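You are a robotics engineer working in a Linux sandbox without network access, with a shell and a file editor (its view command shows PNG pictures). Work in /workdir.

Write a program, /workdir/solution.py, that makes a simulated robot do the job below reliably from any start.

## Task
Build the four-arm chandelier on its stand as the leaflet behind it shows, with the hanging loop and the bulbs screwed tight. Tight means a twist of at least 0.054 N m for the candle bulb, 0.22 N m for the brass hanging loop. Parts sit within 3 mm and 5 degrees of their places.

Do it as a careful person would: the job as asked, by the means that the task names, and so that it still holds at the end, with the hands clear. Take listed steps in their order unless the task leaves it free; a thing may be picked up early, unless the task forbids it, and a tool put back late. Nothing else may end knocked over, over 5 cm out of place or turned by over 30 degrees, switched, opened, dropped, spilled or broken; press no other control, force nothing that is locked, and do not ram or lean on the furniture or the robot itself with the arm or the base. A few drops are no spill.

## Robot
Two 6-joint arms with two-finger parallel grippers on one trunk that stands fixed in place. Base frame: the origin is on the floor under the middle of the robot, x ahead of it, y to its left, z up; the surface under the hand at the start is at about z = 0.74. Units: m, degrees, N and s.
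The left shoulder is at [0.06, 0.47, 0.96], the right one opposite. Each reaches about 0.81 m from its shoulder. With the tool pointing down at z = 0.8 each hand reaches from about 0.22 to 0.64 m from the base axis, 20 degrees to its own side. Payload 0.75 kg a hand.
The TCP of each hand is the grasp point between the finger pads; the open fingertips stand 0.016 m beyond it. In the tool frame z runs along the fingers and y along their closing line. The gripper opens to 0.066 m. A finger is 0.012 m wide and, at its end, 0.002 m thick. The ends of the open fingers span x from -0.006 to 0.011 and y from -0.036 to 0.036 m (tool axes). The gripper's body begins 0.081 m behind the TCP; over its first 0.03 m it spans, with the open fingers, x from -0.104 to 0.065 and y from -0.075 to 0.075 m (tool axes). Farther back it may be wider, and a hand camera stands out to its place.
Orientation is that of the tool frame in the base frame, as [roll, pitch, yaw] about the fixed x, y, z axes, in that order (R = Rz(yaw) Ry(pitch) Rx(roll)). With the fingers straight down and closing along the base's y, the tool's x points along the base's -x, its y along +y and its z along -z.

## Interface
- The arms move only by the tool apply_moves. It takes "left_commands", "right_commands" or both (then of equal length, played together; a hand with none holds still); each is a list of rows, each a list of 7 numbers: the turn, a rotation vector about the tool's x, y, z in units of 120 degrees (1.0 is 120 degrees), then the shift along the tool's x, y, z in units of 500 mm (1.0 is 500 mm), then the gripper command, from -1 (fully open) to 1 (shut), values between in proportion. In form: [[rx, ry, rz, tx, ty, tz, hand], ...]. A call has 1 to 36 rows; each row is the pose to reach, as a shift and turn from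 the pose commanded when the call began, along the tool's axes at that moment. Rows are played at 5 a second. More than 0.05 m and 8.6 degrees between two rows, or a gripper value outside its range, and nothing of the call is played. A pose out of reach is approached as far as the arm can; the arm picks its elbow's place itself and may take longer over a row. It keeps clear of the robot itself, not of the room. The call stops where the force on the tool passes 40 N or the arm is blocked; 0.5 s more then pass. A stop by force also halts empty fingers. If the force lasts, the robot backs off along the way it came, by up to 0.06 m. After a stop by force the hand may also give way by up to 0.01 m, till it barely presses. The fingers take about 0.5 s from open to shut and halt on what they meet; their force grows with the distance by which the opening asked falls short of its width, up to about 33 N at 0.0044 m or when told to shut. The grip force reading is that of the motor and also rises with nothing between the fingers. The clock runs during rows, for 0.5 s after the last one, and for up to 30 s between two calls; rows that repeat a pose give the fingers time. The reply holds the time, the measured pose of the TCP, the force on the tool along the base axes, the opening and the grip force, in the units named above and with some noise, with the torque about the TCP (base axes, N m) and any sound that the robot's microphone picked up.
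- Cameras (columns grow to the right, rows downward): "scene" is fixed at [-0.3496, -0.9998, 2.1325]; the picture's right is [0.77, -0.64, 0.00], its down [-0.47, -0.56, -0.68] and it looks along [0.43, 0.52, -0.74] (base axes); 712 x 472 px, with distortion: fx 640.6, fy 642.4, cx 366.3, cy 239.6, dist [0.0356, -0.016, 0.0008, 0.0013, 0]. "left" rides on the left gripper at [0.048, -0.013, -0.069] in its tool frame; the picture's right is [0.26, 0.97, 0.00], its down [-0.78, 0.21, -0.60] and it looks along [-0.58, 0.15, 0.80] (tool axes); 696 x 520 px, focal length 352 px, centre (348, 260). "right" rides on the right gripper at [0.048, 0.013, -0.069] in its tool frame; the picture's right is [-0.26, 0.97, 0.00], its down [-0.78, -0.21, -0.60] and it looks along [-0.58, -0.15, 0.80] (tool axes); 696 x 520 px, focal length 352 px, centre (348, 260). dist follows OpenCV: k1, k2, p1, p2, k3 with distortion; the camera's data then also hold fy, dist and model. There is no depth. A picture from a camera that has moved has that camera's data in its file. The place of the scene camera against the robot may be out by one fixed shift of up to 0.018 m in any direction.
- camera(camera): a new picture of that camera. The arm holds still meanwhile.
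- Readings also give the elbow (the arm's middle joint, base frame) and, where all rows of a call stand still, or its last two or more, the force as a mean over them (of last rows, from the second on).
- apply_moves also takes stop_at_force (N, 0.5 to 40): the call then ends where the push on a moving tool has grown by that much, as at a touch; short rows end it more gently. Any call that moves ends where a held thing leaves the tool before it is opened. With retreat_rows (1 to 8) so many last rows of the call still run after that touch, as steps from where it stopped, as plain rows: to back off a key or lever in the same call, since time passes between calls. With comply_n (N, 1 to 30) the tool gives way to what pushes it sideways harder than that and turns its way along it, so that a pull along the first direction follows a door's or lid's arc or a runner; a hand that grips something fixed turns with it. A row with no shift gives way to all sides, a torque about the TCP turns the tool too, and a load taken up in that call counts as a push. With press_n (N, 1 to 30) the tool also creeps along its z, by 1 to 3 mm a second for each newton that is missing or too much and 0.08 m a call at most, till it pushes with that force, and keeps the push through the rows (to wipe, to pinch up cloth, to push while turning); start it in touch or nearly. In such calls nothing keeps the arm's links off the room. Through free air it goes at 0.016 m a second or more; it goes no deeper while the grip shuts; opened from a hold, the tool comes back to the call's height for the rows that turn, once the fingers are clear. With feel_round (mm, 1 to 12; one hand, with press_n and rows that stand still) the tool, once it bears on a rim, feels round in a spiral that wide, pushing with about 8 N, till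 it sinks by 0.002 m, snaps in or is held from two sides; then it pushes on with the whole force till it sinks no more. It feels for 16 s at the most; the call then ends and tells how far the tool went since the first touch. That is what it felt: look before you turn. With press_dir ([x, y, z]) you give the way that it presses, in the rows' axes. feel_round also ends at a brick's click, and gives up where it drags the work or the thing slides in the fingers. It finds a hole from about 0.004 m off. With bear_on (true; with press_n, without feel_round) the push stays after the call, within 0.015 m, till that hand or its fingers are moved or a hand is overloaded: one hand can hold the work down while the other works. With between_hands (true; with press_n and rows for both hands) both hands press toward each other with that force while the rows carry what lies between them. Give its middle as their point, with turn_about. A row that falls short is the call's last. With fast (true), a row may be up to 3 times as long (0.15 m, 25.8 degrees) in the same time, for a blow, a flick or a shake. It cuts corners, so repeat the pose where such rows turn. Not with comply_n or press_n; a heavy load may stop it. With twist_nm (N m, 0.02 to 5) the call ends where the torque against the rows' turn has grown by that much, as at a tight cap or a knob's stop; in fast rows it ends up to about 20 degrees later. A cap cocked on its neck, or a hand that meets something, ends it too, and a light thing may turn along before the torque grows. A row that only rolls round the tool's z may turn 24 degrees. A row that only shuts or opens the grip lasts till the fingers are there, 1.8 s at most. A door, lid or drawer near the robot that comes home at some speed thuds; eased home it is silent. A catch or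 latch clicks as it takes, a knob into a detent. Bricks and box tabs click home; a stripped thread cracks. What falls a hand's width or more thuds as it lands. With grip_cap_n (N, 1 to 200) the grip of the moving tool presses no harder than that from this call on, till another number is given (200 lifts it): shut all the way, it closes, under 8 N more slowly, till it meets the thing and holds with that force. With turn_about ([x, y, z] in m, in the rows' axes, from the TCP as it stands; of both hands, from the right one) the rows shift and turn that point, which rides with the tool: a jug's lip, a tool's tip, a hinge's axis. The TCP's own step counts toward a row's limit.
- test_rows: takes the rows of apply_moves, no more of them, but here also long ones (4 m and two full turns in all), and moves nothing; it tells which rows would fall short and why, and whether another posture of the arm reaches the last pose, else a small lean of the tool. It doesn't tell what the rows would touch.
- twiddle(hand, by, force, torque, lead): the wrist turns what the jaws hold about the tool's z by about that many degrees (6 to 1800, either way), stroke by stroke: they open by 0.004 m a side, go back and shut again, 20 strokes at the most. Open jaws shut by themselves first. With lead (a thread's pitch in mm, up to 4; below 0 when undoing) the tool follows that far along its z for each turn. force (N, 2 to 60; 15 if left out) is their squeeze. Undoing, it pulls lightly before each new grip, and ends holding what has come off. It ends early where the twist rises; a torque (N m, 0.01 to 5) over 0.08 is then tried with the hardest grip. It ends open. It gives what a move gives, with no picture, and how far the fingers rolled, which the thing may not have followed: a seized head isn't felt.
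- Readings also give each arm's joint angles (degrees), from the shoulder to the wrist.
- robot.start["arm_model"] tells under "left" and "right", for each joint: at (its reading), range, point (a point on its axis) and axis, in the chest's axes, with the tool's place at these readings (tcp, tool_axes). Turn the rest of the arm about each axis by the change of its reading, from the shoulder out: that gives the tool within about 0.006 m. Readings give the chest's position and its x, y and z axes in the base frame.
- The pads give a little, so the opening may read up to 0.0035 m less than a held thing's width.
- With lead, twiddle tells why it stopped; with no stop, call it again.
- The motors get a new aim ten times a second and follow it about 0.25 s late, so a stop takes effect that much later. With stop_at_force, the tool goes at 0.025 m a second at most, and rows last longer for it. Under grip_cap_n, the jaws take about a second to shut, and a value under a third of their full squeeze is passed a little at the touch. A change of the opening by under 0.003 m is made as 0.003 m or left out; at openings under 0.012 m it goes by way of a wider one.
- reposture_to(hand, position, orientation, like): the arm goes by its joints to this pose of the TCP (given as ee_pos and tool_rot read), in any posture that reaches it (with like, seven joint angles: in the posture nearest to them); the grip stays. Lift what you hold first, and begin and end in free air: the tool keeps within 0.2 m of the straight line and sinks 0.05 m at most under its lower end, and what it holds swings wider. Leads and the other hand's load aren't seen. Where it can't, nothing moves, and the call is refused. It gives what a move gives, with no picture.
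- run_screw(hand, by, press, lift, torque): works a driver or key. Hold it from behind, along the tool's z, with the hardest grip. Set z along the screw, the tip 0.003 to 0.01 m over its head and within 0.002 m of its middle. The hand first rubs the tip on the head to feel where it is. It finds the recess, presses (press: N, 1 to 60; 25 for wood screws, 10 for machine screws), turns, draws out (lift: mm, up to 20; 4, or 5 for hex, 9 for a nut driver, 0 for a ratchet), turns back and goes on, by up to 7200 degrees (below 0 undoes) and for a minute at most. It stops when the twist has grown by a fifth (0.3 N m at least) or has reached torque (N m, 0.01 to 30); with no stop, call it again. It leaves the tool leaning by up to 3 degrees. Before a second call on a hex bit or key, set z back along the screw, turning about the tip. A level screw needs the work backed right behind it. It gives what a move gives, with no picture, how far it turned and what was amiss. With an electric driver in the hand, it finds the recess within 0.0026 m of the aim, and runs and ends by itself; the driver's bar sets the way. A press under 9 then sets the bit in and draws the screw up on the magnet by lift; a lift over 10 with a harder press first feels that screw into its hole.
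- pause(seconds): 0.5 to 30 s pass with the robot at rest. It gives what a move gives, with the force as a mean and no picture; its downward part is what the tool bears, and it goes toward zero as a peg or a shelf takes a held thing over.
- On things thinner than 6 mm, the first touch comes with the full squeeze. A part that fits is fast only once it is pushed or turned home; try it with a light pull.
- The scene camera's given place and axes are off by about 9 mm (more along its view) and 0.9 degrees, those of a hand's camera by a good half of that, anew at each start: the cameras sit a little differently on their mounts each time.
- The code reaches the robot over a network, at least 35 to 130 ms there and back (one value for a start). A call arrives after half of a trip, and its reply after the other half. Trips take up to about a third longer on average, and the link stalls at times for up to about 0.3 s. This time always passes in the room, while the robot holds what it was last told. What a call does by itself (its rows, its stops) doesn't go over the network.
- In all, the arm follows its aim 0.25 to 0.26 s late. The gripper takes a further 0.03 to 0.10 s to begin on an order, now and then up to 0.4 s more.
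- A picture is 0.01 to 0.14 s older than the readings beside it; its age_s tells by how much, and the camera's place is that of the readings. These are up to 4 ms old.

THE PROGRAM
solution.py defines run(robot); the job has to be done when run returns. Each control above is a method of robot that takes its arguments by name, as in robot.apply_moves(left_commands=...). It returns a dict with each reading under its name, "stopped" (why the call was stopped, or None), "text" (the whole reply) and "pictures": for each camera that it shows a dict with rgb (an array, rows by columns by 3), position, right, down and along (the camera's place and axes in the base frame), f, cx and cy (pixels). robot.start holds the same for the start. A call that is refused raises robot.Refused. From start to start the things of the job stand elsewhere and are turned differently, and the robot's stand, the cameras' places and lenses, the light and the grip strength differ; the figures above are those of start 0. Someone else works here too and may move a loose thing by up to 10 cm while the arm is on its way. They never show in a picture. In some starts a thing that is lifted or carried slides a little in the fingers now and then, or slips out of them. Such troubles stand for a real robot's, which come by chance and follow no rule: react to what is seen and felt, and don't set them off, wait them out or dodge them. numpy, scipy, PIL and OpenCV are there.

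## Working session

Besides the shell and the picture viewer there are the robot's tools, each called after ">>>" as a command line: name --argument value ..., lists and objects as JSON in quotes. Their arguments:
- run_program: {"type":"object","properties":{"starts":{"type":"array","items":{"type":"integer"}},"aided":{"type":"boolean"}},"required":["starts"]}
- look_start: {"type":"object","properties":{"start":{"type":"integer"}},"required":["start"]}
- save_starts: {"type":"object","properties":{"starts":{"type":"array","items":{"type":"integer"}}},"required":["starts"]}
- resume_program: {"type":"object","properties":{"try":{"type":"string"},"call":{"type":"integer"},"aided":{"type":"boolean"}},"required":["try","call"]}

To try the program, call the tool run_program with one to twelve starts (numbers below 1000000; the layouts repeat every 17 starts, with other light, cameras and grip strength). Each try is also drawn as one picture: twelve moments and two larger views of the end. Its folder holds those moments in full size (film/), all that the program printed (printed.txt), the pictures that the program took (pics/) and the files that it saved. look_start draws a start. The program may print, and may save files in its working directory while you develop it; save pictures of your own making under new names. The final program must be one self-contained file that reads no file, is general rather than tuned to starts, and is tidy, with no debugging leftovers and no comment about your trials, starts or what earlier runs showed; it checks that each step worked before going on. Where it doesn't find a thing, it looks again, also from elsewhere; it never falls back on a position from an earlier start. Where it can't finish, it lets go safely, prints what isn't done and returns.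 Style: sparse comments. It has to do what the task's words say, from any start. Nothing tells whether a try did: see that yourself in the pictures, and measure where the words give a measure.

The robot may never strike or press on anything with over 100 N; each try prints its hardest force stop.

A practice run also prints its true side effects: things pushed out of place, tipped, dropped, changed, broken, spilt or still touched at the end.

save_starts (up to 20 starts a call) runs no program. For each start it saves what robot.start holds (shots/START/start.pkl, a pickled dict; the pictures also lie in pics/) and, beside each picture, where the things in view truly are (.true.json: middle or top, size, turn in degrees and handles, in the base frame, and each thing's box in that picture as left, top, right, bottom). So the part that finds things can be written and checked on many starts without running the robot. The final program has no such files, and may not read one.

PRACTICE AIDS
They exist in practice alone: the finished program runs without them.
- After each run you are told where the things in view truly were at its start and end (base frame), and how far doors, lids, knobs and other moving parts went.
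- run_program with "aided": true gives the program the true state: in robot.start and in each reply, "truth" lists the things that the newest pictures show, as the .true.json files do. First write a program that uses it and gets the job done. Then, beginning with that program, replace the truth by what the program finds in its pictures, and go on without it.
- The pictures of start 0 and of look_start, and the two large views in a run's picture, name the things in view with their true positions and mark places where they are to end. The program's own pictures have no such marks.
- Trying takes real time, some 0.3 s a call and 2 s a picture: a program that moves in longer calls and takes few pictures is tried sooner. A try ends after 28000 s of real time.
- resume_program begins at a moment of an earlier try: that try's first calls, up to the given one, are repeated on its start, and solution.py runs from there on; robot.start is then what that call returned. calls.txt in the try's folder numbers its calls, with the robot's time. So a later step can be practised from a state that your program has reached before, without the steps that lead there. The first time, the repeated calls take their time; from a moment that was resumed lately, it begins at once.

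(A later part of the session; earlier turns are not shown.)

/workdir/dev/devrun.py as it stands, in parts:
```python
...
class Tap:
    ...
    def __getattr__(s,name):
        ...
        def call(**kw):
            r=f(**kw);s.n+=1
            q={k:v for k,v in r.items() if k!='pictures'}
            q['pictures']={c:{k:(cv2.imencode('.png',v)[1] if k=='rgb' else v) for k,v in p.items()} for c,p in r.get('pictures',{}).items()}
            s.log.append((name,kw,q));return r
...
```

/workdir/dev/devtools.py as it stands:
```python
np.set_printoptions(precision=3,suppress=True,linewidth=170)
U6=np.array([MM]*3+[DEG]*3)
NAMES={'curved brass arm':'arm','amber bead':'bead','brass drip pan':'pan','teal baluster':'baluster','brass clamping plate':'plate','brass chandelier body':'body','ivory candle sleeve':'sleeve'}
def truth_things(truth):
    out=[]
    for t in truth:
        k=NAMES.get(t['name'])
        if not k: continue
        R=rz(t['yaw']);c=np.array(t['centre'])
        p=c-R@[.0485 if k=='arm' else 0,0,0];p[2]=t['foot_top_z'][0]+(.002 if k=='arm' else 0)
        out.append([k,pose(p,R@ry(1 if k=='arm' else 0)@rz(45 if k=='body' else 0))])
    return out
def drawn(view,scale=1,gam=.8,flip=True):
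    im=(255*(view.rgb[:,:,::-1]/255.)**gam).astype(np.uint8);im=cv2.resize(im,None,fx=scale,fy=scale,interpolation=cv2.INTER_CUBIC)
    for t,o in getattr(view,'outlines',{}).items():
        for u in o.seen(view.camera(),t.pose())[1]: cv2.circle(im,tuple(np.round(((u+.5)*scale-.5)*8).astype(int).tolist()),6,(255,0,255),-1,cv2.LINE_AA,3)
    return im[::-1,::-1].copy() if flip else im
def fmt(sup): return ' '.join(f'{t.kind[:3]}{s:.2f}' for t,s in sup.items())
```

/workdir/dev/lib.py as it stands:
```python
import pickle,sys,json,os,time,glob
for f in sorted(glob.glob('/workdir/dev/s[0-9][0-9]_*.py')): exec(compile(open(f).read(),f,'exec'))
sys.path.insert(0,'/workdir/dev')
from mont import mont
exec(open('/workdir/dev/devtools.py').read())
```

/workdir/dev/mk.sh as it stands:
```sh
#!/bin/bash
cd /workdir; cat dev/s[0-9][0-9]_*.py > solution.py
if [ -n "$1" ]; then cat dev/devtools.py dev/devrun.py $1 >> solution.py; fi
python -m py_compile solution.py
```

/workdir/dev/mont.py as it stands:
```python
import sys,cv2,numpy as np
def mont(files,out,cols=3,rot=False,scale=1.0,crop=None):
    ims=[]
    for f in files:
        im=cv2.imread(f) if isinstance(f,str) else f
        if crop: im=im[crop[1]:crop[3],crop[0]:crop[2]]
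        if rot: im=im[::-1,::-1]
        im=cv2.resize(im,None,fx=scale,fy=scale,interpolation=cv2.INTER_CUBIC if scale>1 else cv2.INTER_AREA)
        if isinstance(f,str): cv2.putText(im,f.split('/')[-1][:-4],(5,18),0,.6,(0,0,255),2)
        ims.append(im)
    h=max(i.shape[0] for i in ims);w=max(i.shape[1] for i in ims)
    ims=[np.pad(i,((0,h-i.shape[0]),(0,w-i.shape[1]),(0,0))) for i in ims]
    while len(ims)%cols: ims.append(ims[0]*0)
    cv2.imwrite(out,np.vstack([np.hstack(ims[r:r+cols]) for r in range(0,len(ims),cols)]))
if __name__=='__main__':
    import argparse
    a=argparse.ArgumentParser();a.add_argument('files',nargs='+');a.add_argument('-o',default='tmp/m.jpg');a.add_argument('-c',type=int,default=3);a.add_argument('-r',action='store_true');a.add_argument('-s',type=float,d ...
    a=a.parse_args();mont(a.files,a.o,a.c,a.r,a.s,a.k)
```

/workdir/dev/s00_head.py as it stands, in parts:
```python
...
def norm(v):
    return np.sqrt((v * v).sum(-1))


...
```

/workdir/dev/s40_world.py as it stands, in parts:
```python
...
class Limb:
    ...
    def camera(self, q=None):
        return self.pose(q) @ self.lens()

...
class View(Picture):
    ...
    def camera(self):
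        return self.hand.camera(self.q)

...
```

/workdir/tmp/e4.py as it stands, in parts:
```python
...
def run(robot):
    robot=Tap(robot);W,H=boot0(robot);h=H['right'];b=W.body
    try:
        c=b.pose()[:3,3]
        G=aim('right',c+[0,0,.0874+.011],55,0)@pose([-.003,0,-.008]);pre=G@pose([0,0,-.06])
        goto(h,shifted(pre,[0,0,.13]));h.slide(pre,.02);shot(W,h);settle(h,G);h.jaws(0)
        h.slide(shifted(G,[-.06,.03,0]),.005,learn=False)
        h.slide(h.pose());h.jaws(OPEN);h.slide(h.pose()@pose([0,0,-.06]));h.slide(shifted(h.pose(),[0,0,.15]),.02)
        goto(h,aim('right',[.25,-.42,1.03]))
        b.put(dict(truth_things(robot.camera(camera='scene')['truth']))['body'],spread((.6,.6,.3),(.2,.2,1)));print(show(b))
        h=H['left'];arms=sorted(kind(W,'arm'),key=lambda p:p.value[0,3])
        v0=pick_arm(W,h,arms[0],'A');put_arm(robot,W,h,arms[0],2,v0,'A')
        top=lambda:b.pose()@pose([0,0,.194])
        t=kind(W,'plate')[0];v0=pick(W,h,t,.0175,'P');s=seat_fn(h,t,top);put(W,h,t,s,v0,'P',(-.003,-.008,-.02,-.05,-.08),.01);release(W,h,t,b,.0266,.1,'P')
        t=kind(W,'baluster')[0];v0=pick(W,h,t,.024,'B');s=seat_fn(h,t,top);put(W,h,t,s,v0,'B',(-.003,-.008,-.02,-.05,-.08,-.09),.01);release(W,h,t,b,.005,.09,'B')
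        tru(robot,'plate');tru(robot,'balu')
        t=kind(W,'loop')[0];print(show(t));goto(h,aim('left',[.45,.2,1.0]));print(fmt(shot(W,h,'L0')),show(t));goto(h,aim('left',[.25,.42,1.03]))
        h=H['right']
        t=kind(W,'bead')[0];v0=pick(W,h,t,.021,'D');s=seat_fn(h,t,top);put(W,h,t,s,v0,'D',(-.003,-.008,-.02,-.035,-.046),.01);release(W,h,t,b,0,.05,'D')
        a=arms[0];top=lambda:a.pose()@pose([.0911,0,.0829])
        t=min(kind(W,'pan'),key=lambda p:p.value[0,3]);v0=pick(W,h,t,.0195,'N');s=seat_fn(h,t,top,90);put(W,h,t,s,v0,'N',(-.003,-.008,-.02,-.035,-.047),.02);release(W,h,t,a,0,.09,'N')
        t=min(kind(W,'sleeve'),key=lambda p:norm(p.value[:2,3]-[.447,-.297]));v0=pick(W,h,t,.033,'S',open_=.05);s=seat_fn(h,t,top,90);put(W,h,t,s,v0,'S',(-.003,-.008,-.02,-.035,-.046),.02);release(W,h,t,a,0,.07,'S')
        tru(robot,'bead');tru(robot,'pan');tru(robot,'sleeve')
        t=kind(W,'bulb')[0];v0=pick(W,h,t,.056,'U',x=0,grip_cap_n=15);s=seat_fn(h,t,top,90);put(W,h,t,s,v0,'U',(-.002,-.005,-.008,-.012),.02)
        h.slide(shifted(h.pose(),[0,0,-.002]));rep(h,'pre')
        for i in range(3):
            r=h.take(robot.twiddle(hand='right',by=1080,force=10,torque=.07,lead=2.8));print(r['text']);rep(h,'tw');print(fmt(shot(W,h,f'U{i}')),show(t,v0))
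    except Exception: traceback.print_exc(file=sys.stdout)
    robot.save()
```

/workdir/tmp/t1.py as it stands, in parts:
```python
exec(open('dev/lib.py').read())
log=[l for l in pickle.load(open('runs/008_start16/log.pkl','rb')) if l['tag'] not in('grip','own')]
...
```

>>> run_program --starts '[0]' --aided true

```text
start 0: the program ran to its end; ended at 49 s after 20 calls; force stops 0; side effects: none; picture: runs/016_start0/film.png
truly, at the start (base frame, m): brass chandelier body middle [0.365, -0.016, 0.848], turned -28.0 degrees; curved brass arm middle [0.331, 0.257, 0.793], turned -90.0 degrees; brass drip pan middle [0.3, -0.258, 0.759], turned -111.0 degrees; ivory candle sleeve middle [0.447, -0.297, 0.772], turned -80.0 degrees; curved brass arm middle [0.406, 0.257, 0.793], turned -90.0 degrees; brass drip pan middle [0.405, -0.24, 0.759], turned -90.0 degrees; ivory candle sleeve middle [0.589, -0.323, 0.772], turned -104.0 degrees; curved brass arm middle [0.481, 0.257, 0.793], turned -90.0 degrees; brass drip pan middle [0.48, -0.24, 0.759], turned -90.0 degrees; ivory candle sleeve middle [0.43, -0.47, 0.76], turned -177.0 degrees; curved brass arm middle [0.554, 0.257, 0.793], turned -90.0 degrees; brass drip pan middle [0.556, -0.024, 0.759], turned 109.0 degrees; ivory candle sleeve middle [0.583, -0.466, 0.76], turned -61.0 degrees; brass clamping plate middle [0.33, 0.13, 0.758], turned -90.0 degrees; teal baluster middle [0.405, 0.13, 0.778], turned -90.0 degrees; amber bead middle [0.441, -0.172, 0.767], turned -51.0 degrees
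truly, at the end (base frame, m): brass chandelier body middle [0.365, -0.016, 0.848], turned -28.0 degrees; curved brass arm middle [0.331, 0.257, 0.793], turned -90.0 degrees; brass drip pan middle [0.3, -0.258, 0.759], turned -111.0 degrees; ivory candle sleeve middle [0.447, -0.297, 0.772], turned -80.0 degrees; curved brass arm middle [0.406, 0.257, 0.793], turned -90.0 degrees; brass drip pan middle [0.405, -0.24, 0.759], turned -90.0 degrees; ivory candle sleeve middle [0.589, -0.323, 0.772], turned -104.0 degrees; curved brass arm middle [0.481, 0.257, 0.793], turned -90.0 degrees; brass drip pan middle [0.48, -0.24, 0.759], turned -90.0 degrees; ivory candle sleeve middle [0.43, -0.47, 0.76], turned -177.0 degrees; curved brass arm middle [0.554, 0.257, 0.793], turned -90.0 degrees; brass drip pan middle [0.556, -0.024, 0.759], turned 109.0 degrees; ivory candle sleeve middle [0.583, -0.466, 0.76], turned -61.0 degrees; brass clamping plate middle [0.33, 0.13, 0.758], turned -90.0 degrees; teal baluster middle [0.405, 0.13, 0.778], turned -90.0 degrees; amber bead middle [0.441, -0.172, 0.767], turned -51.0 degrees
tra0.62 bod0.87 arm0.85 arm0.79 arm0.82 bal0.84 loo0.83 pan0.69 pan0.74 sle0.69 bul0.88 fin0.99 fin0.99
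tra0.66 arm0.88 arm0.79 arm0.84 arm0.82 loo0.89 fin0.99 fin0.99
tra0.81 bod0.90 pla0.97 bea0.89 pan0.72 pan0.73 pan0.70 pan0.69 sle0.71 bul0.86 bul0.92 bul0.83 fin0.96 fin0.88
tra0.56 bod0.90 arm0.72 arm0.74 pla0.90 bal0.04 bea0.97 loo0.83 pan0.67 pan0.69 pan0.69 sle0.96 sle0.75 fin0.99 fin0.98
tra0.77 bod0.85 arm0.60 arm0.67 arm0.67 arm0.70 bal0.88 bea0.87 pan0.76 pan0.76 pan0.73 pan0.72 fin0.96 fin0.99
tra0.86 bod0.76 bea0.98 loo0.76 pan0.58 pan0.63 pan0.71 pan0.69 sle0.80 fin0.99 fin0.98
Traceback (most recent call last):
  File "solution.py", line 960, in run
    goto(h,shifted(pre,[0,0,.13]));h.slide(pre,.02);shot(W,h);settle(h,G);h.jaws(0)
                                                              ~~~~~~^^^^^
  File "solution.py", line 892, in settle
    h.slide(T)
    ~~~~~~~^^^
  File "solution.py", line 817, in slide
    return self.follow(self.line(self.pose(), T, step), **options)
           ~~~~~~~~~~~^^^^^^^^^^^^^^^^^^^^^^^^^^^^^^^^^^^^^^^^^^^^
  File "solution.py", line 800, in follow
    done = self.play([forward(self.side, q) for q in commands + commands[-1:]], **options)
  File "solution.py", line 784, in play
    reply = self.take(self.robot.apply_moves(**{self.side + "_commands": rows}, **options))
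                      ~~~~~~~~~~~~~~~~~~~~~~^^^^^^^^^^^^^^^^^^^^^^^^^^^^^^^^^^^^^^^^^^^^^^
  File "solution.py", line 852, in call
    r=f(**kw);s.n+=1
Refused: row 1 steps farther than a row can; nothing moved
```

```bash
cd /workdir; tail -5 runs/016_start0/calls.txt | cut -c1-300; python - <<'E'
exec(open('dev/lib.py').read())
L=pickle.load(open('runs/016_start0/log.pkl','rb'))
for n,kw,r in L[-4:]:
    print(n,len(kw.get('right_commands',[])),r.get('text','')[:700].replace('\n',' | '))
    if n=='camera': 
        p=r['pictures']['right'];print({k:v for k,v in p.items() if k!='rgb'})
E
```

```text
15 38.0 s camera
16 42.6 s apply_moves
17 47.2 s apply_moves
18 48.3 s apply_moves
19 48.4 s camera
apply_moves 19 t: 42.6 | left_ee_pos: [0.2474, 0.4222, 1.0333] | left_tool_rot: [178.9, 2.2, 165.7] | left_ft_force: [4.1, -1.9, 0.7] | left_wrist_torque: [-0.01, -0.09, -0.04] | left_width: 0.0661 | left_grip_force: 0.1 | left_joint angles: [15.5, -33.1, 0.0, 125.2, -1.2, 85.8, 1.2] | left_elbow: [-0.05, 0.5001, 1.244] | right_ee_pos: [0.2476, -0.4143, 1.0347] | right_tool_rot: [177.9, 2.3, -166.9] | right_ft_force: [10.6, 4.3, 3.3] | right_wrist_torque: [-0.01, -0.35, -0.05] | right_width: 0.0661 | right_grip_force: 0.1 | right_joint angles: [14.4, -32.7, 0.0, 124.7, 2.1, 85.7, 1.0] | right_elbow: [-0.049, -0.498, 1.245] | right joints allow a turn about the tool's z of: [170.0, -170.0] | chest position: [-0.0001, -0.0002, 0.96] | chest axes
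apply_moves 20 t: 47.2 | left_ee_pos: [0.2472, 0.4223, 1.0334] | left_tool_rot: [178.9, 2.2, 165.7] | left_ft_force: [3.7, -1.7, 0.4] | left_wrist_torque: [0.01, -0.09, -0.04] | left_width: 0.0661 | left_grip_force: 0.0 | left_joint angles: [15.5, -33.1, 0.0, 125.2, -1.2, 85.8, 1.2] | left_elbow: [-0.05, 0.5001, 1.244] | right_ee_pos: [0.3376, -0.064, 1.0245] | right_tool_rot: [175.4, 55.4, -130.1] | right_ft_force: [-6.0, -9.4, -0.4] | right_wrist_torque: [-0.24, 0.28, -0.04] | right_width: 0.0661 | right_grip_force: 0.1 | right_joint angles: [55.7, -1.1, 0.0, 115.4, -0.5, 10.2, 3.7] | right_elbow: [0.0898, -0.4261, 1.261] | right joints allow a turn about the tool's z of: [170.0, -180.0] | chest position: [-0.0001, -0.0002, 0.96] | chest axe
apply_moves 8 t: 48.3 | left_ee_pos: [0.2472, 0.4223, 1.0334] | left_tool_rot: [178.9, 2.2, 165.7] | left_ft_force: [4.4, -1.5, 0.0] | left_wrist_torque: [0.01, -0.1, -0.04] | left_width: 0.0661 | left_grip_force: 0.0 | left_joint angles: [15.5, -33.2, 0.0, 125.2, -1.2, 85.8, 1.2] | left_elbow: [-0.05, 0.5001, 1.244] | right_ee_pos: [0.3374, -0.0667, 0.9701] | right_tool_rot: [175.2, 54.6, -130.4] | right_ft_force: [1.1, 0.6, 7.1] | right_wrist_torque: [-0.23, 0.22, -0.02] | right_width: 0.0661 | right_grip_force: 0.2 | right_joint angles: [55.5, 3.8, 0.0, 120.7, -0.5, 0.9, 3.8] | right_elbow: [0.1051, -0.4052, 1.2548] | right hand out of reach, approached as far as the arm can: row 3 (row 3: the arm can't take that pose from this posture
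camera 0 taken
{'position': array([ 0.277, -0.127,  0.973]), 'right': array([-0.68 ,  0.687,  0.255]), 'down': array([ 0.18 , -0.18 ,  0.967]), 'along': array([ 0.711,  0.704, -0.001]), 'f': 352.0, 'cx': 348.0, 'cy': 260.0, 'age_s': 0.023}
```

```bash
cd /workdir; sed -i 's/.0874+.011\],55,0)/.0874+.014],30,0)/' tmp/e4.py; dev/mk.sh tmp/e4.py
```

```text
(no output)
```

>>> run_program --starts '[0]' --aided true

```text
start 0: the program ran to its end; ended at 659 s after 294 calls; force stops 0; side effects: ch candle0 is still touched; ch bulb0 is still touched; picture: runs/017_start0/film.png
truly, at the start (base frame, m): brass chandelier body middle [0.365, -0.016, 0.848], turned -28.0 degrees; curved brass arm middle [0.331, 0.257, 0.793], turned -90.0 degrees; brass drip pan middle [0.3, -0.258, 0.759], turned -111.0 degrees; ivory candle sleeve middle [0.447, -0.297, 0.772], turned -80.0 degrees; curved brass arm middle [0.406, 0.257, 0.793], turned -90.0 degrees; brass drip pan middle [0.405, -0.24, 0.759], turned -90.0 degrees; ivory candle sleeve middle [0.589, -0.323, 0.772], turned -104.0 degrees; curved brass arm middle [0.481, 0.257, 0.793], turned -90.0 degrees; brass drip pan middle [0.48, -0.24, 0.759], turned -90.0 degrees; ivory candle sleeve middle [0.43, -0.47, 0.76], turned -177.0 degrees; curved brass arm middle [0.554, 0.257, 0.793], turned -90.0 degrees; brass drip pan middle [0.556, -0.024, 0.759], turned 109.0 degrees; ivory candle sleeve middle [0.583, -0.466, 0.76], turned -61.0 degrees; brass clamping plate middle [0.33, 0.13, 0.758], turned -90.0 degrees; teal baluster middle [0.405, 0.13, 0.778], turned -90.0 degrees; amber bead middle [0.441, -0.172, 0.767], turned -51.0 degrees
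truly, at the end (base frame, m): brass chandelier body middle [0.318, 0.01, 0.848], turned -25.0 degrees; curved brass arm middle [0.245, -0.016, 0.854], turned -160.0 degrees; brass drip pan middle [0.204, -0.031, 0.858], turned 7.0 degrees; ivory candle sleeve middle [0.202, -0.03, 0.874], turned -14.0 degrees; curved brass arm middle [0.406, 0.257, 0.793], turned -90.0 degrees; brass drip pan middle [0.405, -0.24, 0.759], turned -90.0 degrees; ivory candle sleeve middle [0.589, -0.323, 0.772], turned -104.0 degrees; curved brass arm middle [0.481, 0.257, 0.793], turned -90.0 degrees; brass drip pan middle [0.48, -0.24, 0.759], turned -90.0 degrees; ivory candle sleeve middle [0.43, -0.47, 0.76], turned -177.0 degrees; curved brass arm middle [0.553, 0.257, 0.793], turned -90.0 degrees; brass drip pan middle [0.556, -0.024, 0.759], turned 109.0 degrees; ivory candle sleeve middle [0.583, -0.466, 0.76], turned -61.0 degrees; teal baluster middle [0.318, 0.01, 0.878], turned -106.0 degrees; amber bead middle [0.318, 0.01, 0.919], turned -28.0 degrees; candle bulb middle [0.201, -0.03, 0.931], turned 69.0 degrees
ked for
tw p [203.4 -27.8 909.4] err None F [0.9, 2.6, 0.9] M [-0.25, 0.19, -0.02] w 0.0661 0.2 the twist at the wrist rose to the torque asked for 
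tra0.32 bod0.68 arm0.65 pan0.41 pan0.00 sle0.97 sle0.00 sle0.00 bul0.10 bul0.16 bul0.00 bul0.00 fin0.88 fin0.95 bulb [-1.1 -0.2 56.8] [-0.7  1.2  1.3 -0.4 -0.3 -0.2] sd [0.3 0.2 0.4 0.3 0.5 3.8]
t: 573.4
left_ee_pos: [0.247, 0.422, 1.0345]
left_tool_rot: [178.7, 3.5, 166.3]
left_ft_force: [-0.2, -0.2, 0.1]
left_wrist_torque: [0.0, 0.01, 0.01]
left_width: 0.0598
left_grip_force: 0.1
left_joint angles: [15.9, -34.1, 0.0, 125.6, -1.5, 85.1, 2.2]
left_elbow: [-0.0543, 0.5032, 1.2421]
right_ee_pos: [0.1995, -0.0278, 0.9097]
right_tool_rot: [-178.2, 0.3, 93.7]
right_ft_force: [-1.1, -2.4, -0.3]
right_wrist_torque: [0.29, -0.13, 0.07]
right_width: 0.0263
right_grip_force: 8.7
right_joint angles: [71.8, 25.4, 0.0, 83.2, 1.7, 72.2, 157.6]
right_elbow: [0.1171, -0.2958, 1.2049]
chest position: [-0.0001, -0.0002, 0.96]
chest axes: [[1.0, 0.0, 0.0], [0.0, 1.0, 0.0], [0.0, 0.0, 1.0]]
fingers rolled: 65.0
strokes: 4
stopped: the arm has no room for the strokes
tw p [202.6 -29.4 909.5] err None F [-1.1, -2.4, -0.3] M [0.29, -0.13, 0.07] w 0.0263 8.7 the arm has no room for the strokes 
tra0.92 bod0.85 arm0.63 pla0.80 pan0.63 pan0.62 pan0.73 sle0.25 bul0.05 bulb [-1.  -0.2 56.8] [-0.7  1.2  1.3 -0.4 -0.3 -0.2] sd [0.3 0.2 0.4 0.3 0.5 3.8]
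t: 659.3
left_ee_pos: [0.247, 0.422, 1.0345]
left_tool_rot: [178.7, 3.5, 166.3]
left_ft_force: [0.7, 0.0, -0.4]
left_mean force: [-0.03, 0.02, 0.02]
left_wrist_torque: [0.01, 0.01, 0.01]
left_width: 0.0598
left_grip_force: 0.1
left_joint angles: [15.9, -34.1, 0.0, 125.6, -1.5, 85.1, 2.2]
left_elbow: [-0.0543, 0.5032, 1.2421]
right_ee_pos: [0.1995, -0.0245, 0.9043]
right_tool_rot: [-177.8, 1.4, 75.8]
right_ft_force: [-0.5, 2.2, 5.9]
right_mean force: [0.3, 2.84, 6.79]
right_wrist_torque: [-0.09, -0.22, 0.03]
right_width: 0.0263
right_grip_force: 8.8
right_joint angles: [71.7, 26.7, 0.0, 82.2, 2.2, 72.6, 175.2]
right_elbow: [0.119, -0.2911, 1.2012]
chest position: [-0.0002, -0.0002, 0.96]
chest axes: [[1.0, 0.0, 0.0001], [0.0, 1.0, 0.0], [-0.0001, 0.0, 1.0]]
fingers rolled: 2.0
strokes: 3
stopped: the arm has no room for the strokes
tw p [202.3 -25.7 904.2] err None F [-0.5, 2.2, 5.9] M [-0.09, -0.22, 0.03] w 0.0263 8.8 the arm has no room for the strokes 
tra0.93 bod0.89 arm0.69 pan0.63 pan0.65 sle0.19 bul0.04 bulb [-1.1 -0.2 56.8] [-0.7  1.2  1.3 -0.4 -0.3 -0.2] sd [0.3 0.2 0.4 0.3 0.5 3.8]
```

```bash
cd /workdir; grep -v '^left_\|^chest\|^right_elb\|^tra0' runs/017_start0/printed.txt | cut -c1-170 | sed -n 12,140p; python dev/mont.py runs/017_start0/v_{Pe,Pg,Be,Dg,Nf,Sg,Ue,U0,U1}.jpg -c 3 -s 0.9
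```

```text
in -0.009 p [205.3 -35.9 896.3] err [-0.7  0.1  2.7 -0.2  0.1 -0.1] F [1.4, -5.4, 5.5] M [0.4, 0.09, 0.0] w 0.0178 33.1  
in -0.014 p [205.6 -35.7 891.6] err [-0.4  0.3  3.  -0.2  0.1 -0.1] F [0.8, -5.5, 5.0] M [0.37, 0.05, 0.02] w 0.0178 32.9  
in -0.02 p [205.8 -36.1 885.5] err [-0.2 -0.2  2.9 -0.1  0.1 -0.1] F [-0.4, -3.2, 5.2] M [0.37, 0.07, 0.03] w 0.0178 32.9  
in -0.026 p [205.7 -35.9 879.3] err [-0.4  0.1  2.7 -0.3  0.1 -0. ] F [0.9, -5.0, 4.9] M [0.32, 0.12, 0.08] w 0.0178 33.5  
-- plate [52.186 34.148 99.238 -1.466 45.631  1.429]
at p [332.3 127.5 769.6] err [ 0.2 -0.   0.2  0.1  0.  -0.3] F [9.1, -11.8, -4.6] M [0.15, 0.09, -0.02] w 0.0659 0.0  
shut p [332.2 127.9 769.4] err [ 0.1  0.4 -0.  -0.1 -0.1 -0.2] F [5.7, -6.8, -0.5] M [-0.01, -0.08, -0.07] w 0.0517 33.0  
up p [331.9 127.1 889.7] err None F [-1.0, 1.0, -9.8] M [-0.24, -0.3, -0.09] w 0.0517 33.2  
[61.637 37.861 49.768 -1.766 91.374  0.692]
3
4
above p [319.5   6.1 966.3] err [-0.1 -0.1  0.6 -0.   0.   0.1] F [-11.6, 21.8, -8.1] M [-0.3, -0.27, 0.0] w 0.0517 32.6  
in -0.003 p [319.6   6.1 963.3] err [-0.  -0.1  2.6 -0.   0.   0.1] F [6.9, -13.7, 5.7] M [0.31, 0.27, 0.02] w 0.0517 33.2  
in -0.008 p [319.9   5.5 958.9] err [ 0.3 -0.7  3.2 -0.1 -0.  -0. ] F [6.0, -11.4, 6.5] M [0.28, 0.23, 0.0] w 0.0517 33.0  
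in -0.02 p [319.8   5.7 947. ] err [ 0.2 -0.5  3.3 -0.2 -0.1  0. ] F [4.4, -7.7, 5.8] M [0.33, 0.13, 0.02] w 0.0517 32.9  
in -0.05 p [319.6   5.7 915.5] err [-0.  -0.5  1.8 -0.2 -0.1 -0. ] F [2.1, -6.3, 5.8] M [0.33, 0.22, 0.02] w 0.0517 32.6  
in -0.08 p [319.7   5.5 885.8] err [ 0.1 -0.7  2.1 -0.  -0.   0.1] F [1.2, -4.0, 6.5] M [0.34, 0.23, 0.04] w 0.0517 33.0  
rel p [320.5   5.1 982.4] err None F [-10.4, 21.1, -8.6] M [-0.37, -0.11, -0.02] w 0.0655 0.0  
-- baluster [45.263 40.799 84.467 -1.525 53.725  1.517]
at p [407.2 128.5 775.3] err [-0.3  0.8 -0.3  0.   0.1  0. ] F [-5.3, 4.9, -2.5] M [-0.33, -0.23, 0.04] w 0.0655 0.2  
shut p [407.2 128.3 775.8] err [-0.3  0.6  0.2  0.2 -0.   0.2] F [-5.4, 6.9, -0.2] M [-0.32, -0.2, -0.02] w 0.0457 32.9  
tra1.00 bal0.63 pan0.64 baluster [ 3.4 -0.5 23.1] [ 0.7 -0.3 -1.   0.6 -0.3 -0. ] sd [0.2 0.2 0.2 0.3 0.4 2.2]
up p [407.6 128.2 895.5] err None F [-2.2, 1.4, -9.6] M [-0.2, -0.32, -0.04] w 0.0457 32.8  
[61.573 38.378 47.845 -1.846 93.026  2.045]
3
4
above p [320.3   6.2 973. ] err [ 0.  -0.1  1.6 -0.1  0.   0.1] F [10.4, -17.3, 2.6] M [0.28, 0.1, 0.04] w 0.0457 33.0  
in -0.003 p [320.4   5.8 967.1] err [ 0.1 -0.6  0.7 -0.1 -0.   0.1] F [12.5, -23.9, 5.5] M [0.36, 0.2, 0.0] w 0.0457 32.7  
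in -0.008 p [320.3   5.8 965.4] err [ 0.  -0.6  4.  -0.3 -0.   0.1] F [9.6, -18.7, 7.3] M [0.39, 0.15, 0.04] w 0.0457 33.0  
in -0.02 p [319.7   6.1 950.4] err [-0.5 -0.3  1.  -0.1  0.1  0.1] F [2.1, -4.7, 6.8] M [0.32, 0.25, 0.0] w 0.0457 33.0  
in -0.05 p [319.9   6.3 922. ] err [-0.3 -0.1  2.6  0.1  0.1 -0. ] F [1.1, -2.4, 6.6] M [0.31, 0.2, 0.0] w 0.0457 32.6  
in -0.08 p [319.7   6.1 891. ] err [-0.4 -0.2  1.6  0.1  0.1  0.1] F [1.7, -3.7, 6.5] M [0.33, 0.24, -0.02] w 0.0457 32.8  
in -0.09 p [319.9   6.1 880.6] err [-0.3 -0.2  1.2  0.   0.   0. ] F [2.0, -4.9, 6.1] M [0.34, 0.19, 0.02] w 0.0457 33.4  
rel p [319.5   6.7 968.2] err None F [-1.0, 3.0, -9.1] M [-0.33, -0.19, 0.05] w 0.0598 0.0  
  truth brass clamping plate [0.318, 0.009, 0.846] -100.0 0 [0.84, 0.852]
  truth teal baluster [0.318, 0.009, 0.878] -105.0 0 [0.852, 0.904]
loop [555.1 130.1 751.8] [  0.    0.1 -90.1] sd [0.2 0.2 0.1 0.1 0.2 0.3]
-- bead [37.496 40.693 84.879  1.999 53.473  0.973]
at p [ 443.2 -170.1  771.7] err [-0.5 -0.5 -1.5 -0.   0.   0.1] F [13.6, 10.0, -5.8] M [-0.22, 0.27, 0.06] w 0.0661 0.2  
shut p [ 443.1 -170.5  771.8] err [-0.6 -0.8 -1.4 -0.1  0.1 -0.1] F [11.3, 9.3, 0.1] M [-0.09, 0.09, -0.01] w 0.0329 33.2  
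tra1.00 bea0.91 pan0.74 pan0.51 bead [ 4.8  0.2 18.2] [ 2.5 -0.1 -1.4  0.4 -0.6 -0.1] sd [0.2 0.3 0.3 0.5 0.5 2.2]
up p [ 443.7 -169.3  893.4] err None F [1.2, -0.3, -9.0] M [0.19, -0.3, 0.03] w 0.0329 33.0  
[60.98  44.71  36.988  2.556 98.422  1.666]
4
1
above p [320.6  13.5 966.5] err [-0.2 -0.1 -0.2 -0.1  0.1 -0.2] F [-4.2, -6.5, -6.7] M [0.31, -0.18, 0.0] w 0.0329 32.4  
in -0.003 p [321.   14.2 962.8] err [ 0.2  0.6  1.   0.1 -0.   0.2] F [16.4, 30.5, 5.4] M [-0.27, 0.21, -0.01] w 0.0329 33.4  
in -0.008 p [321.   14.1 962.5] err [ 0.3  0.5  5.8  0.4 -0.2  0.1] F [14.2, 26.5, 7.4] M [-0.36, 0.2, 0.01] w 0.0329 33.1  
in -0.02 p [320.2  12.9 950.2] err [-0.5 -0.7  5.5  0.5 -0.1  0.1] F [-5.0, -8.4, -5.4] M [0.23, -0.19, -0.06] w 0.0329 32.9  
in -0.035 p [319.8  13.2 933.2] err [-0.9 -0.4  3.4  0.1  0.1  0.1] F [0.3, 1.7, 7.7] M [-0.31, 0.17, -0.02] w 0.0329 33.0  
in -0.046 p [319.8  13.3 923.5] err [-0.9 -0.3  4.7  0.1  0.1  0.3] F [1.5, 3.3, 11.4] M [-0.41, 0.17, -0.04] w 0.0329 33.4  
rel p [319.6  12.5 976. ] err None F [-14.0, -25.6, -7.8] M [0.32, -0.08, 0.03] w 0.047 0.0  
-- pan [ 40.953  19.562 127.405   1.886  32.054   1.19 ]
at p [ 302.5 -256.3  771.6] err [ 0.2 -0.3  0.  -0.1  0.2  0.2] F [1.5, 1.0, 6.0] M [-0.26, 0.22, 0.03] w 0.0659 0.1  
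shut p [ 302.1 -256.2  771.1] err [-0.2 -0.2 -0.5 -0.1  0.2  0.1] F [0.9, -0.9, 7.6] M [0.01, 0.15, -0.04] w 0.0533 33.1  
up p [ 301.8 -256.2  893.7] err None F [0.0, 0.7, -9.8] M [0.14, -0.27, 0.01] w 0.0531 33.2  
[ 71.806  21.88   83.382   1.735  73.592 -87.339]
4
4
above p [201.  -31.8 919.7] err [-0.2  0.5  0.1  0.1  0.1  0. ] F [3.5, 10.0, 2.1] M [-0.29, 0.16, 0.01] w 0.0531 32.6  
in -0.003 p [201.1 -32.1 914.2] err [-0.2  0.2 -0.4  0.1 -0.   0.1] F [0.9, 2.4, 5.7] M [-0.28, 0.21, -0.03] w 0.0531 33.3  
in -0.008 p [201.4 -32.5 909.2] err [ 0.1 -0.3 -0.4  0.2 -0.1  0. ] F [-0.2, 3.0, 5.5] M [-0.31, 0.17, -0.01] w 0.0531 32.8  
in -0.02 p [201.5 -31.9 898.5] err [-0.1  0.2  0.9  0.2 -0.   0.1] F [1.6, 2.9, 4.9] M [-0.3, 0.18, 0.01] w 0.0531 32.6  
in -0.035 p [201.1 -31.7 883.1] err [-0.7  0.2  0.5  0.2 -0.1  0.2] F [0.6, 2.6, 5.7] M [-0.27, 0.13, -0.02] w 0.0531 33.2  
in -0.047 p [201.8 -31.8 870.3] err [-0.1  0.  -0.3  0.1 -0.  -0.1] F [-1.2, -3.9, 3.1] M [0.21, -0.07, -0.02] w 0.0531 32.6  
rel p [201.5 -31.9 958.2] err None F [0.6, 1.2, -8.5] M [0.28, -0.18, 0.04] w 0.0661 0.0  
-- sleeve [ 23.288  30.412 102.212   2.072  46.284   0.726]
at p [ 451.  -295.7  785. ] err [ 0.5  0.2  0.2  0.1 -0.1 -0.1] F [8.6, 3.2, -0.7] M [-0.19, 0.25, 0.08] w 0.05 0.1  
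shut p [ 450.8 -295.7  784.8] err [ 0.3  0.2  0.   0.2 -0.1  0. ] F [9.3, 3.8, 0.3] M [-0.24, 0.28, 0.08] w 0.0254 32.9  
up p [ 449.4 -295.6  906.4] err None F [0.5, -0.4, -8.4] M [0.21, -0.28, 0.0] w 0.0254 33.0  
[ 72.556  21.042  82.011   0.66   75.603 -85.823]
4
4
above p [200.1 -31.5 933.2] err [ 0.5  0.1 -0.3  0.1 -0.1 -0. ] F [2.5, 9.9, 0.3] M [-0.27, -0.02, 0.03] w 0.0254 32.9  
in -0.003 p [199.5 -31.5 930.4] err [-0.2  0.   1.9  0.3  0.1 -0. ] F [2.1, 2.1, 4.9] M [-0.34, 0.03, 0.04] w 0.0254 32.9  
in -0.008 p [199.6 -31.4 925.9] err [-0.1  0.1  2.4  0.1  0.   0. ] F [0.3, 1.9, 6.3] M [-0.22, 0.13, 0.04] w 0.0254 32.8  
in -0.02 p [199.9 -30.5 914.1] err [-0.   0.8  2.6  0.   0.1  0.1] F [0.2, 2.3, 5.5] M [-0.34, 0.13, 0.0] w 0.0254 33.1  
in -0.035 p [200.2 -30.2 899. ] err [0.1 1.  2.4 0.1 0.1 0.2] F [0.2, 2.6, 4.8] M [-0.33, 0.12, -0.04] w 0.0254 33.0  
in -0.046 p [200.3 -30.  888.7] err [0.1 1.2 3.1 0.1 0.1 0.1] F [-0.1, 3.2, 6.7] M [-0.31, 0.06, 0.02] w 0.0254 32.8  
rel p [199.8 -31.3 958.1] err None F [0.2, 0.0, -7.0] M [0.28, -0.19, 0.0] w 0.0394 0.0  
  truth amber bead [0.318, 0.01, 0.919] -28.0 0 [0.904, 0.934]
  truth brass drip pan [0.205, -0.033, 0.859] 7.0 1 [0.851, 0.867]
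  truth brass drip pan [0.405, -0.24, 0.759] -90.0 0 [0.752, 0.767]
  truth brass drip pan [0.48, -0.24, 0.759] -90.0 0 [0.752, 0.767]
  truth brass drip pan [0.556, -0.024, 0.759] 109.0 0 [0.752, 0.767]
  truth ivory candle sleeve [0.205, -0.032, 0.875] 57.0 1 [0.855, 0.896]
  truth ivory candle sleeve [0.589, -0.323, 0.772] -104.0 0 [0.752, 0.792]
  truth ivory candle sleeve [0.43, -0.47, 0.76] -177.0 0 [0.74, 0.78]
  truth ivory candle sleeve [0.583, -0.466, 0.76] -61.0 0 [0.74, 0.78]
-- bulb [ 15.58    7.875 135.7     2.271  35.364   0.644]
at p [ 330.7 -390.3  808.2] err [ 0.4  0.3 -0.  -0.1 -0.2 -0.1] F [4.3, 0.7, 3.1] M [-0.01, 0.35, 0.02] w 0.0661 0.1  
shut p [ 329.5 -389.4  807.8] err [-0.9  1.2 -0.5  0.1  0.1  0.5] F [-3.0, 0.5, 1.7] M [0.03, -0.24, 0.08] w 0.0331 12.9  
up p [ 331.  -390.2  929.4] err None F [2.1, 0.8, -10.1] M [-0.01, -0.36, 0.04] w 0.0331 12.6  
[ 71.774  19.765  79.488   1.302  79.049 -89.778]
4
4
above p [203.7 -33.  955.3] err [-0.2  0.3 -0.7 -0.1 -0.  -0.1] F [1.6, 4.4, -3.2] M [0.19, -0.16, -0.01] w 0.0331 12.5  
in -0.002 p [204.  -33.7 954.1] err [ 0.1 -0.4  2.1 -0.1 -0.1  0. ] F [1.2, 2.4, 5.7] M [-0.27, 0.23, -0.05] w 0.0331 11.8  
in -0.005 p [203.9 -33.9 950.3] err [-0.  -0.6  1.3  0.1 -0.1  0.1] F [-0.2, 2.8, 5.6] M [-0.28, 0.18, -0.06] w 0.0331 12.2  
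in -0.008 p [204.  -33.5 948.7] err [-0.  -0.2  2.7  0.2 -0.2  0.1] F [0.1, 2.0, 8.2] M [-0.37, 0.09, 0.0] w 0.0331 12.0  
in -0.012 p [204.1 -33.5 943.2] err [ 0.1 -0.2  1.2  0.1 -0.1  0.1] F [-1.1, 3.0, 5.9] M [-0.29, 0.12, -0.04] w 0.0331 12.7  
pre p [203.4 -32.9 942.9] err None F [1.3, 5.5, 8.4] M [-0.3, 0.05, 0.03] w 0.0331 12.0  
t: 534.3
right_ee_pos: [0.2001, -0.0269, 0.909]
right_tool_rot: [-179.2, -1.2, 154.3]
right_ft_force: [0.9, 2.6, 0.9]
right_mean force: [1.1, 3.26, 1.3]
right_wrist_torque: [-0.25, 0.19, -0.02]
right_width: 0.0661
right_grip_force: 0.2
right_joint angles: [71.9, 25.4, 0.0, 83.3, 1.5, 71.8, 97.1]
fingers rolled: 292.0
strokes: 6
stopped: the twist at the wrist rose to the torque asked for
tw p [203.4 -27.8 909.4] err None F [0.9, 2.6, 0.9] M [-0.25, 0.19, -0.02] w 0.0661 0.2 the twist at the wrist rose to the torque asked for 
t: 573.4
right_ee_pos: [0.1995, -0.0278, 0.9097]
right_tool_rot: [-178.2, 0.3, 93.7]
right_ft_force: [-1.1, -2.4, -0.3]
right_wrist_torque: [0.29, -0.13, 0.07]
right_width: 0.0263
right_grip_force: 8.7
right_joint angles: [71.8, 25.4, 0.0, 83.2, 1.7, 72.2, 157.6]
fingers rolled: 65.0
strokes: 4
stopped: the arm has no room for the strokes
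tw p [202.6 -29.4 909.5] err None F [-1.1, -2.4, -0.3] M [0.29, -0.13, 0.07] w 0.0263 8.7 the arm has no room for the strokes 
t: 659.3
right_ee_pos: [0.1995, -0.0245, 0.9043]
```

View /workdir/tmp/m.jpg

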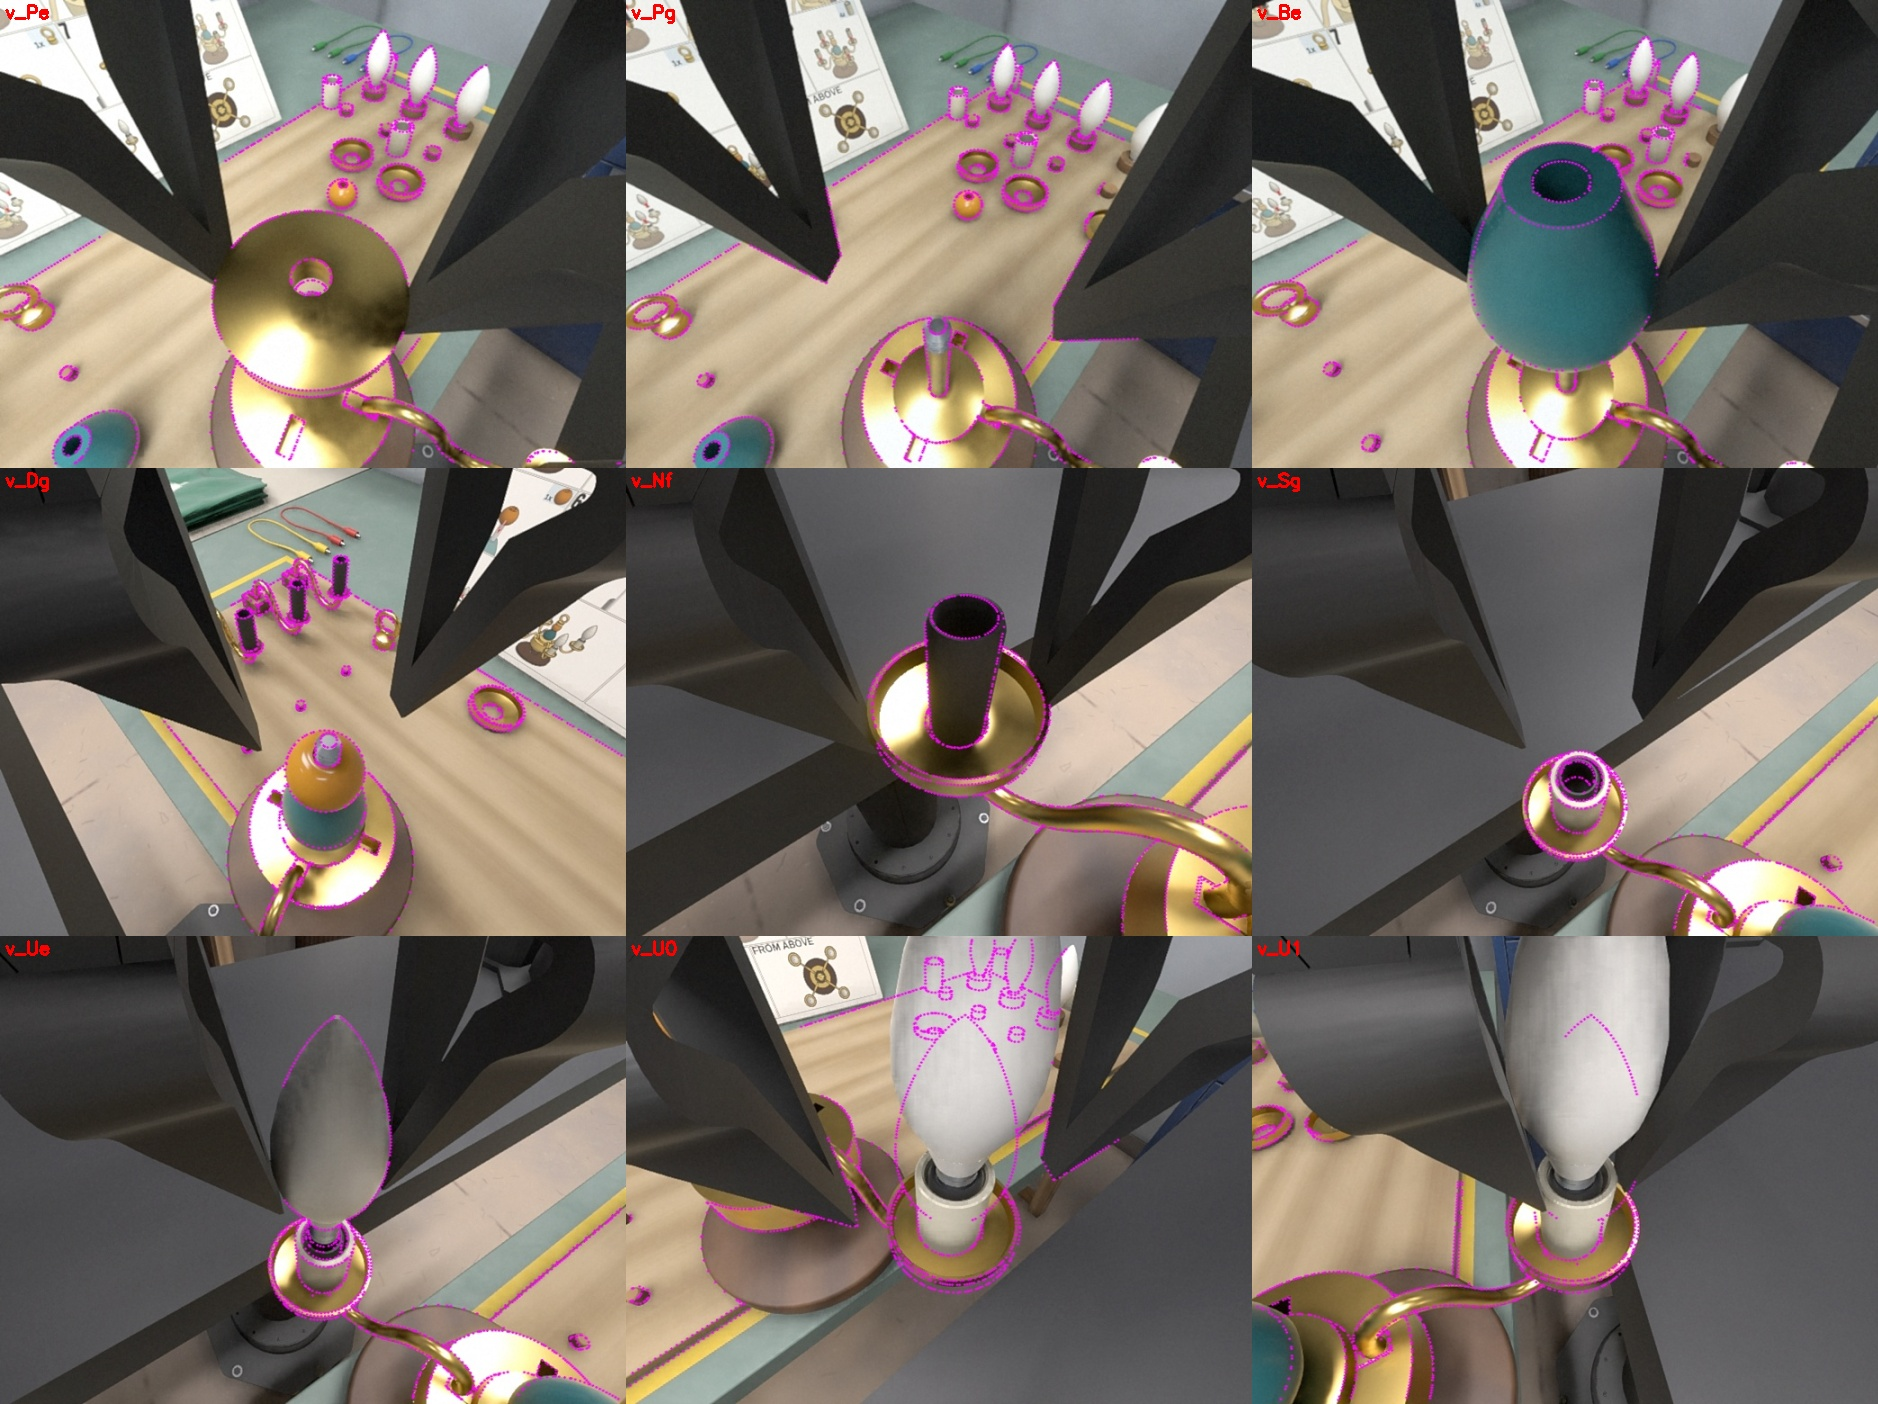

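```bash
cd /workdir; tail -9 runs/017_start0/calls.txt; cat > tmp/e5.py <<'E'
def run(robot):
    s='right';g=[1.0]
    def mv(rolls,dz=0,**kw):
        rows=[[0,0,r/120,0,0,dz/.5,g[0]] for r in rolls]
        r=robot.apply_moves(right_commands=rows,**kw);return r
    def pr(tag,r): print(tag,'q5',r[s+'_joint angles'][6],'p',r[s+'_ee_pos'],'Mz',r[s+'_wrist_torque'][2],'Fz',r[s+'_ft_force'][2],'w',r[s+'_width'],r[s+'_grip_force'],r['stopped'] or '',[l for l in r['text'].split('\n') if not l.startswith(('left','right_','chest','t:','right joints'))])
    def tb():
        r=robot.camera(camera=s)
        print([(t['name'][:10],t['centre'],t['yaw'],t['tilt'],t['foot_top_z']) for t in r['truth'] if norm(np.array(t['centre'][:2])-[.2,-.03])<.03 and 'bulb' in t['name']])
    r=robot.start;pr('start',r);tb();cmd=r[s+'_joint angles'][6]
    for stroke in range(4):
        while cmd<140:
            r=mv([10,20,30,30]);cmd+=30;pr(f'cmd {cmd:.1f}',r)
        tb()
        g[0]=-.5;mv([0,0,0]);tb();n=15;r=mv([-20*(k+1) for k in range(n)]);cmd-=20*n
        g[0]=1;r=mv([0]*5);pr('regrip',r)
E
dev/mk.sh tmp/e5.py
```

```text
286 429.9 s apply_moves
287 430.0 s camera
288 431.4 s apply_moves
289 534.3 s twiddle
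290 534.4 s camera
291 573.4 s twiddle
292 573.5 s camera
293 659.3 s twiddle
294 659.3 s camera
```

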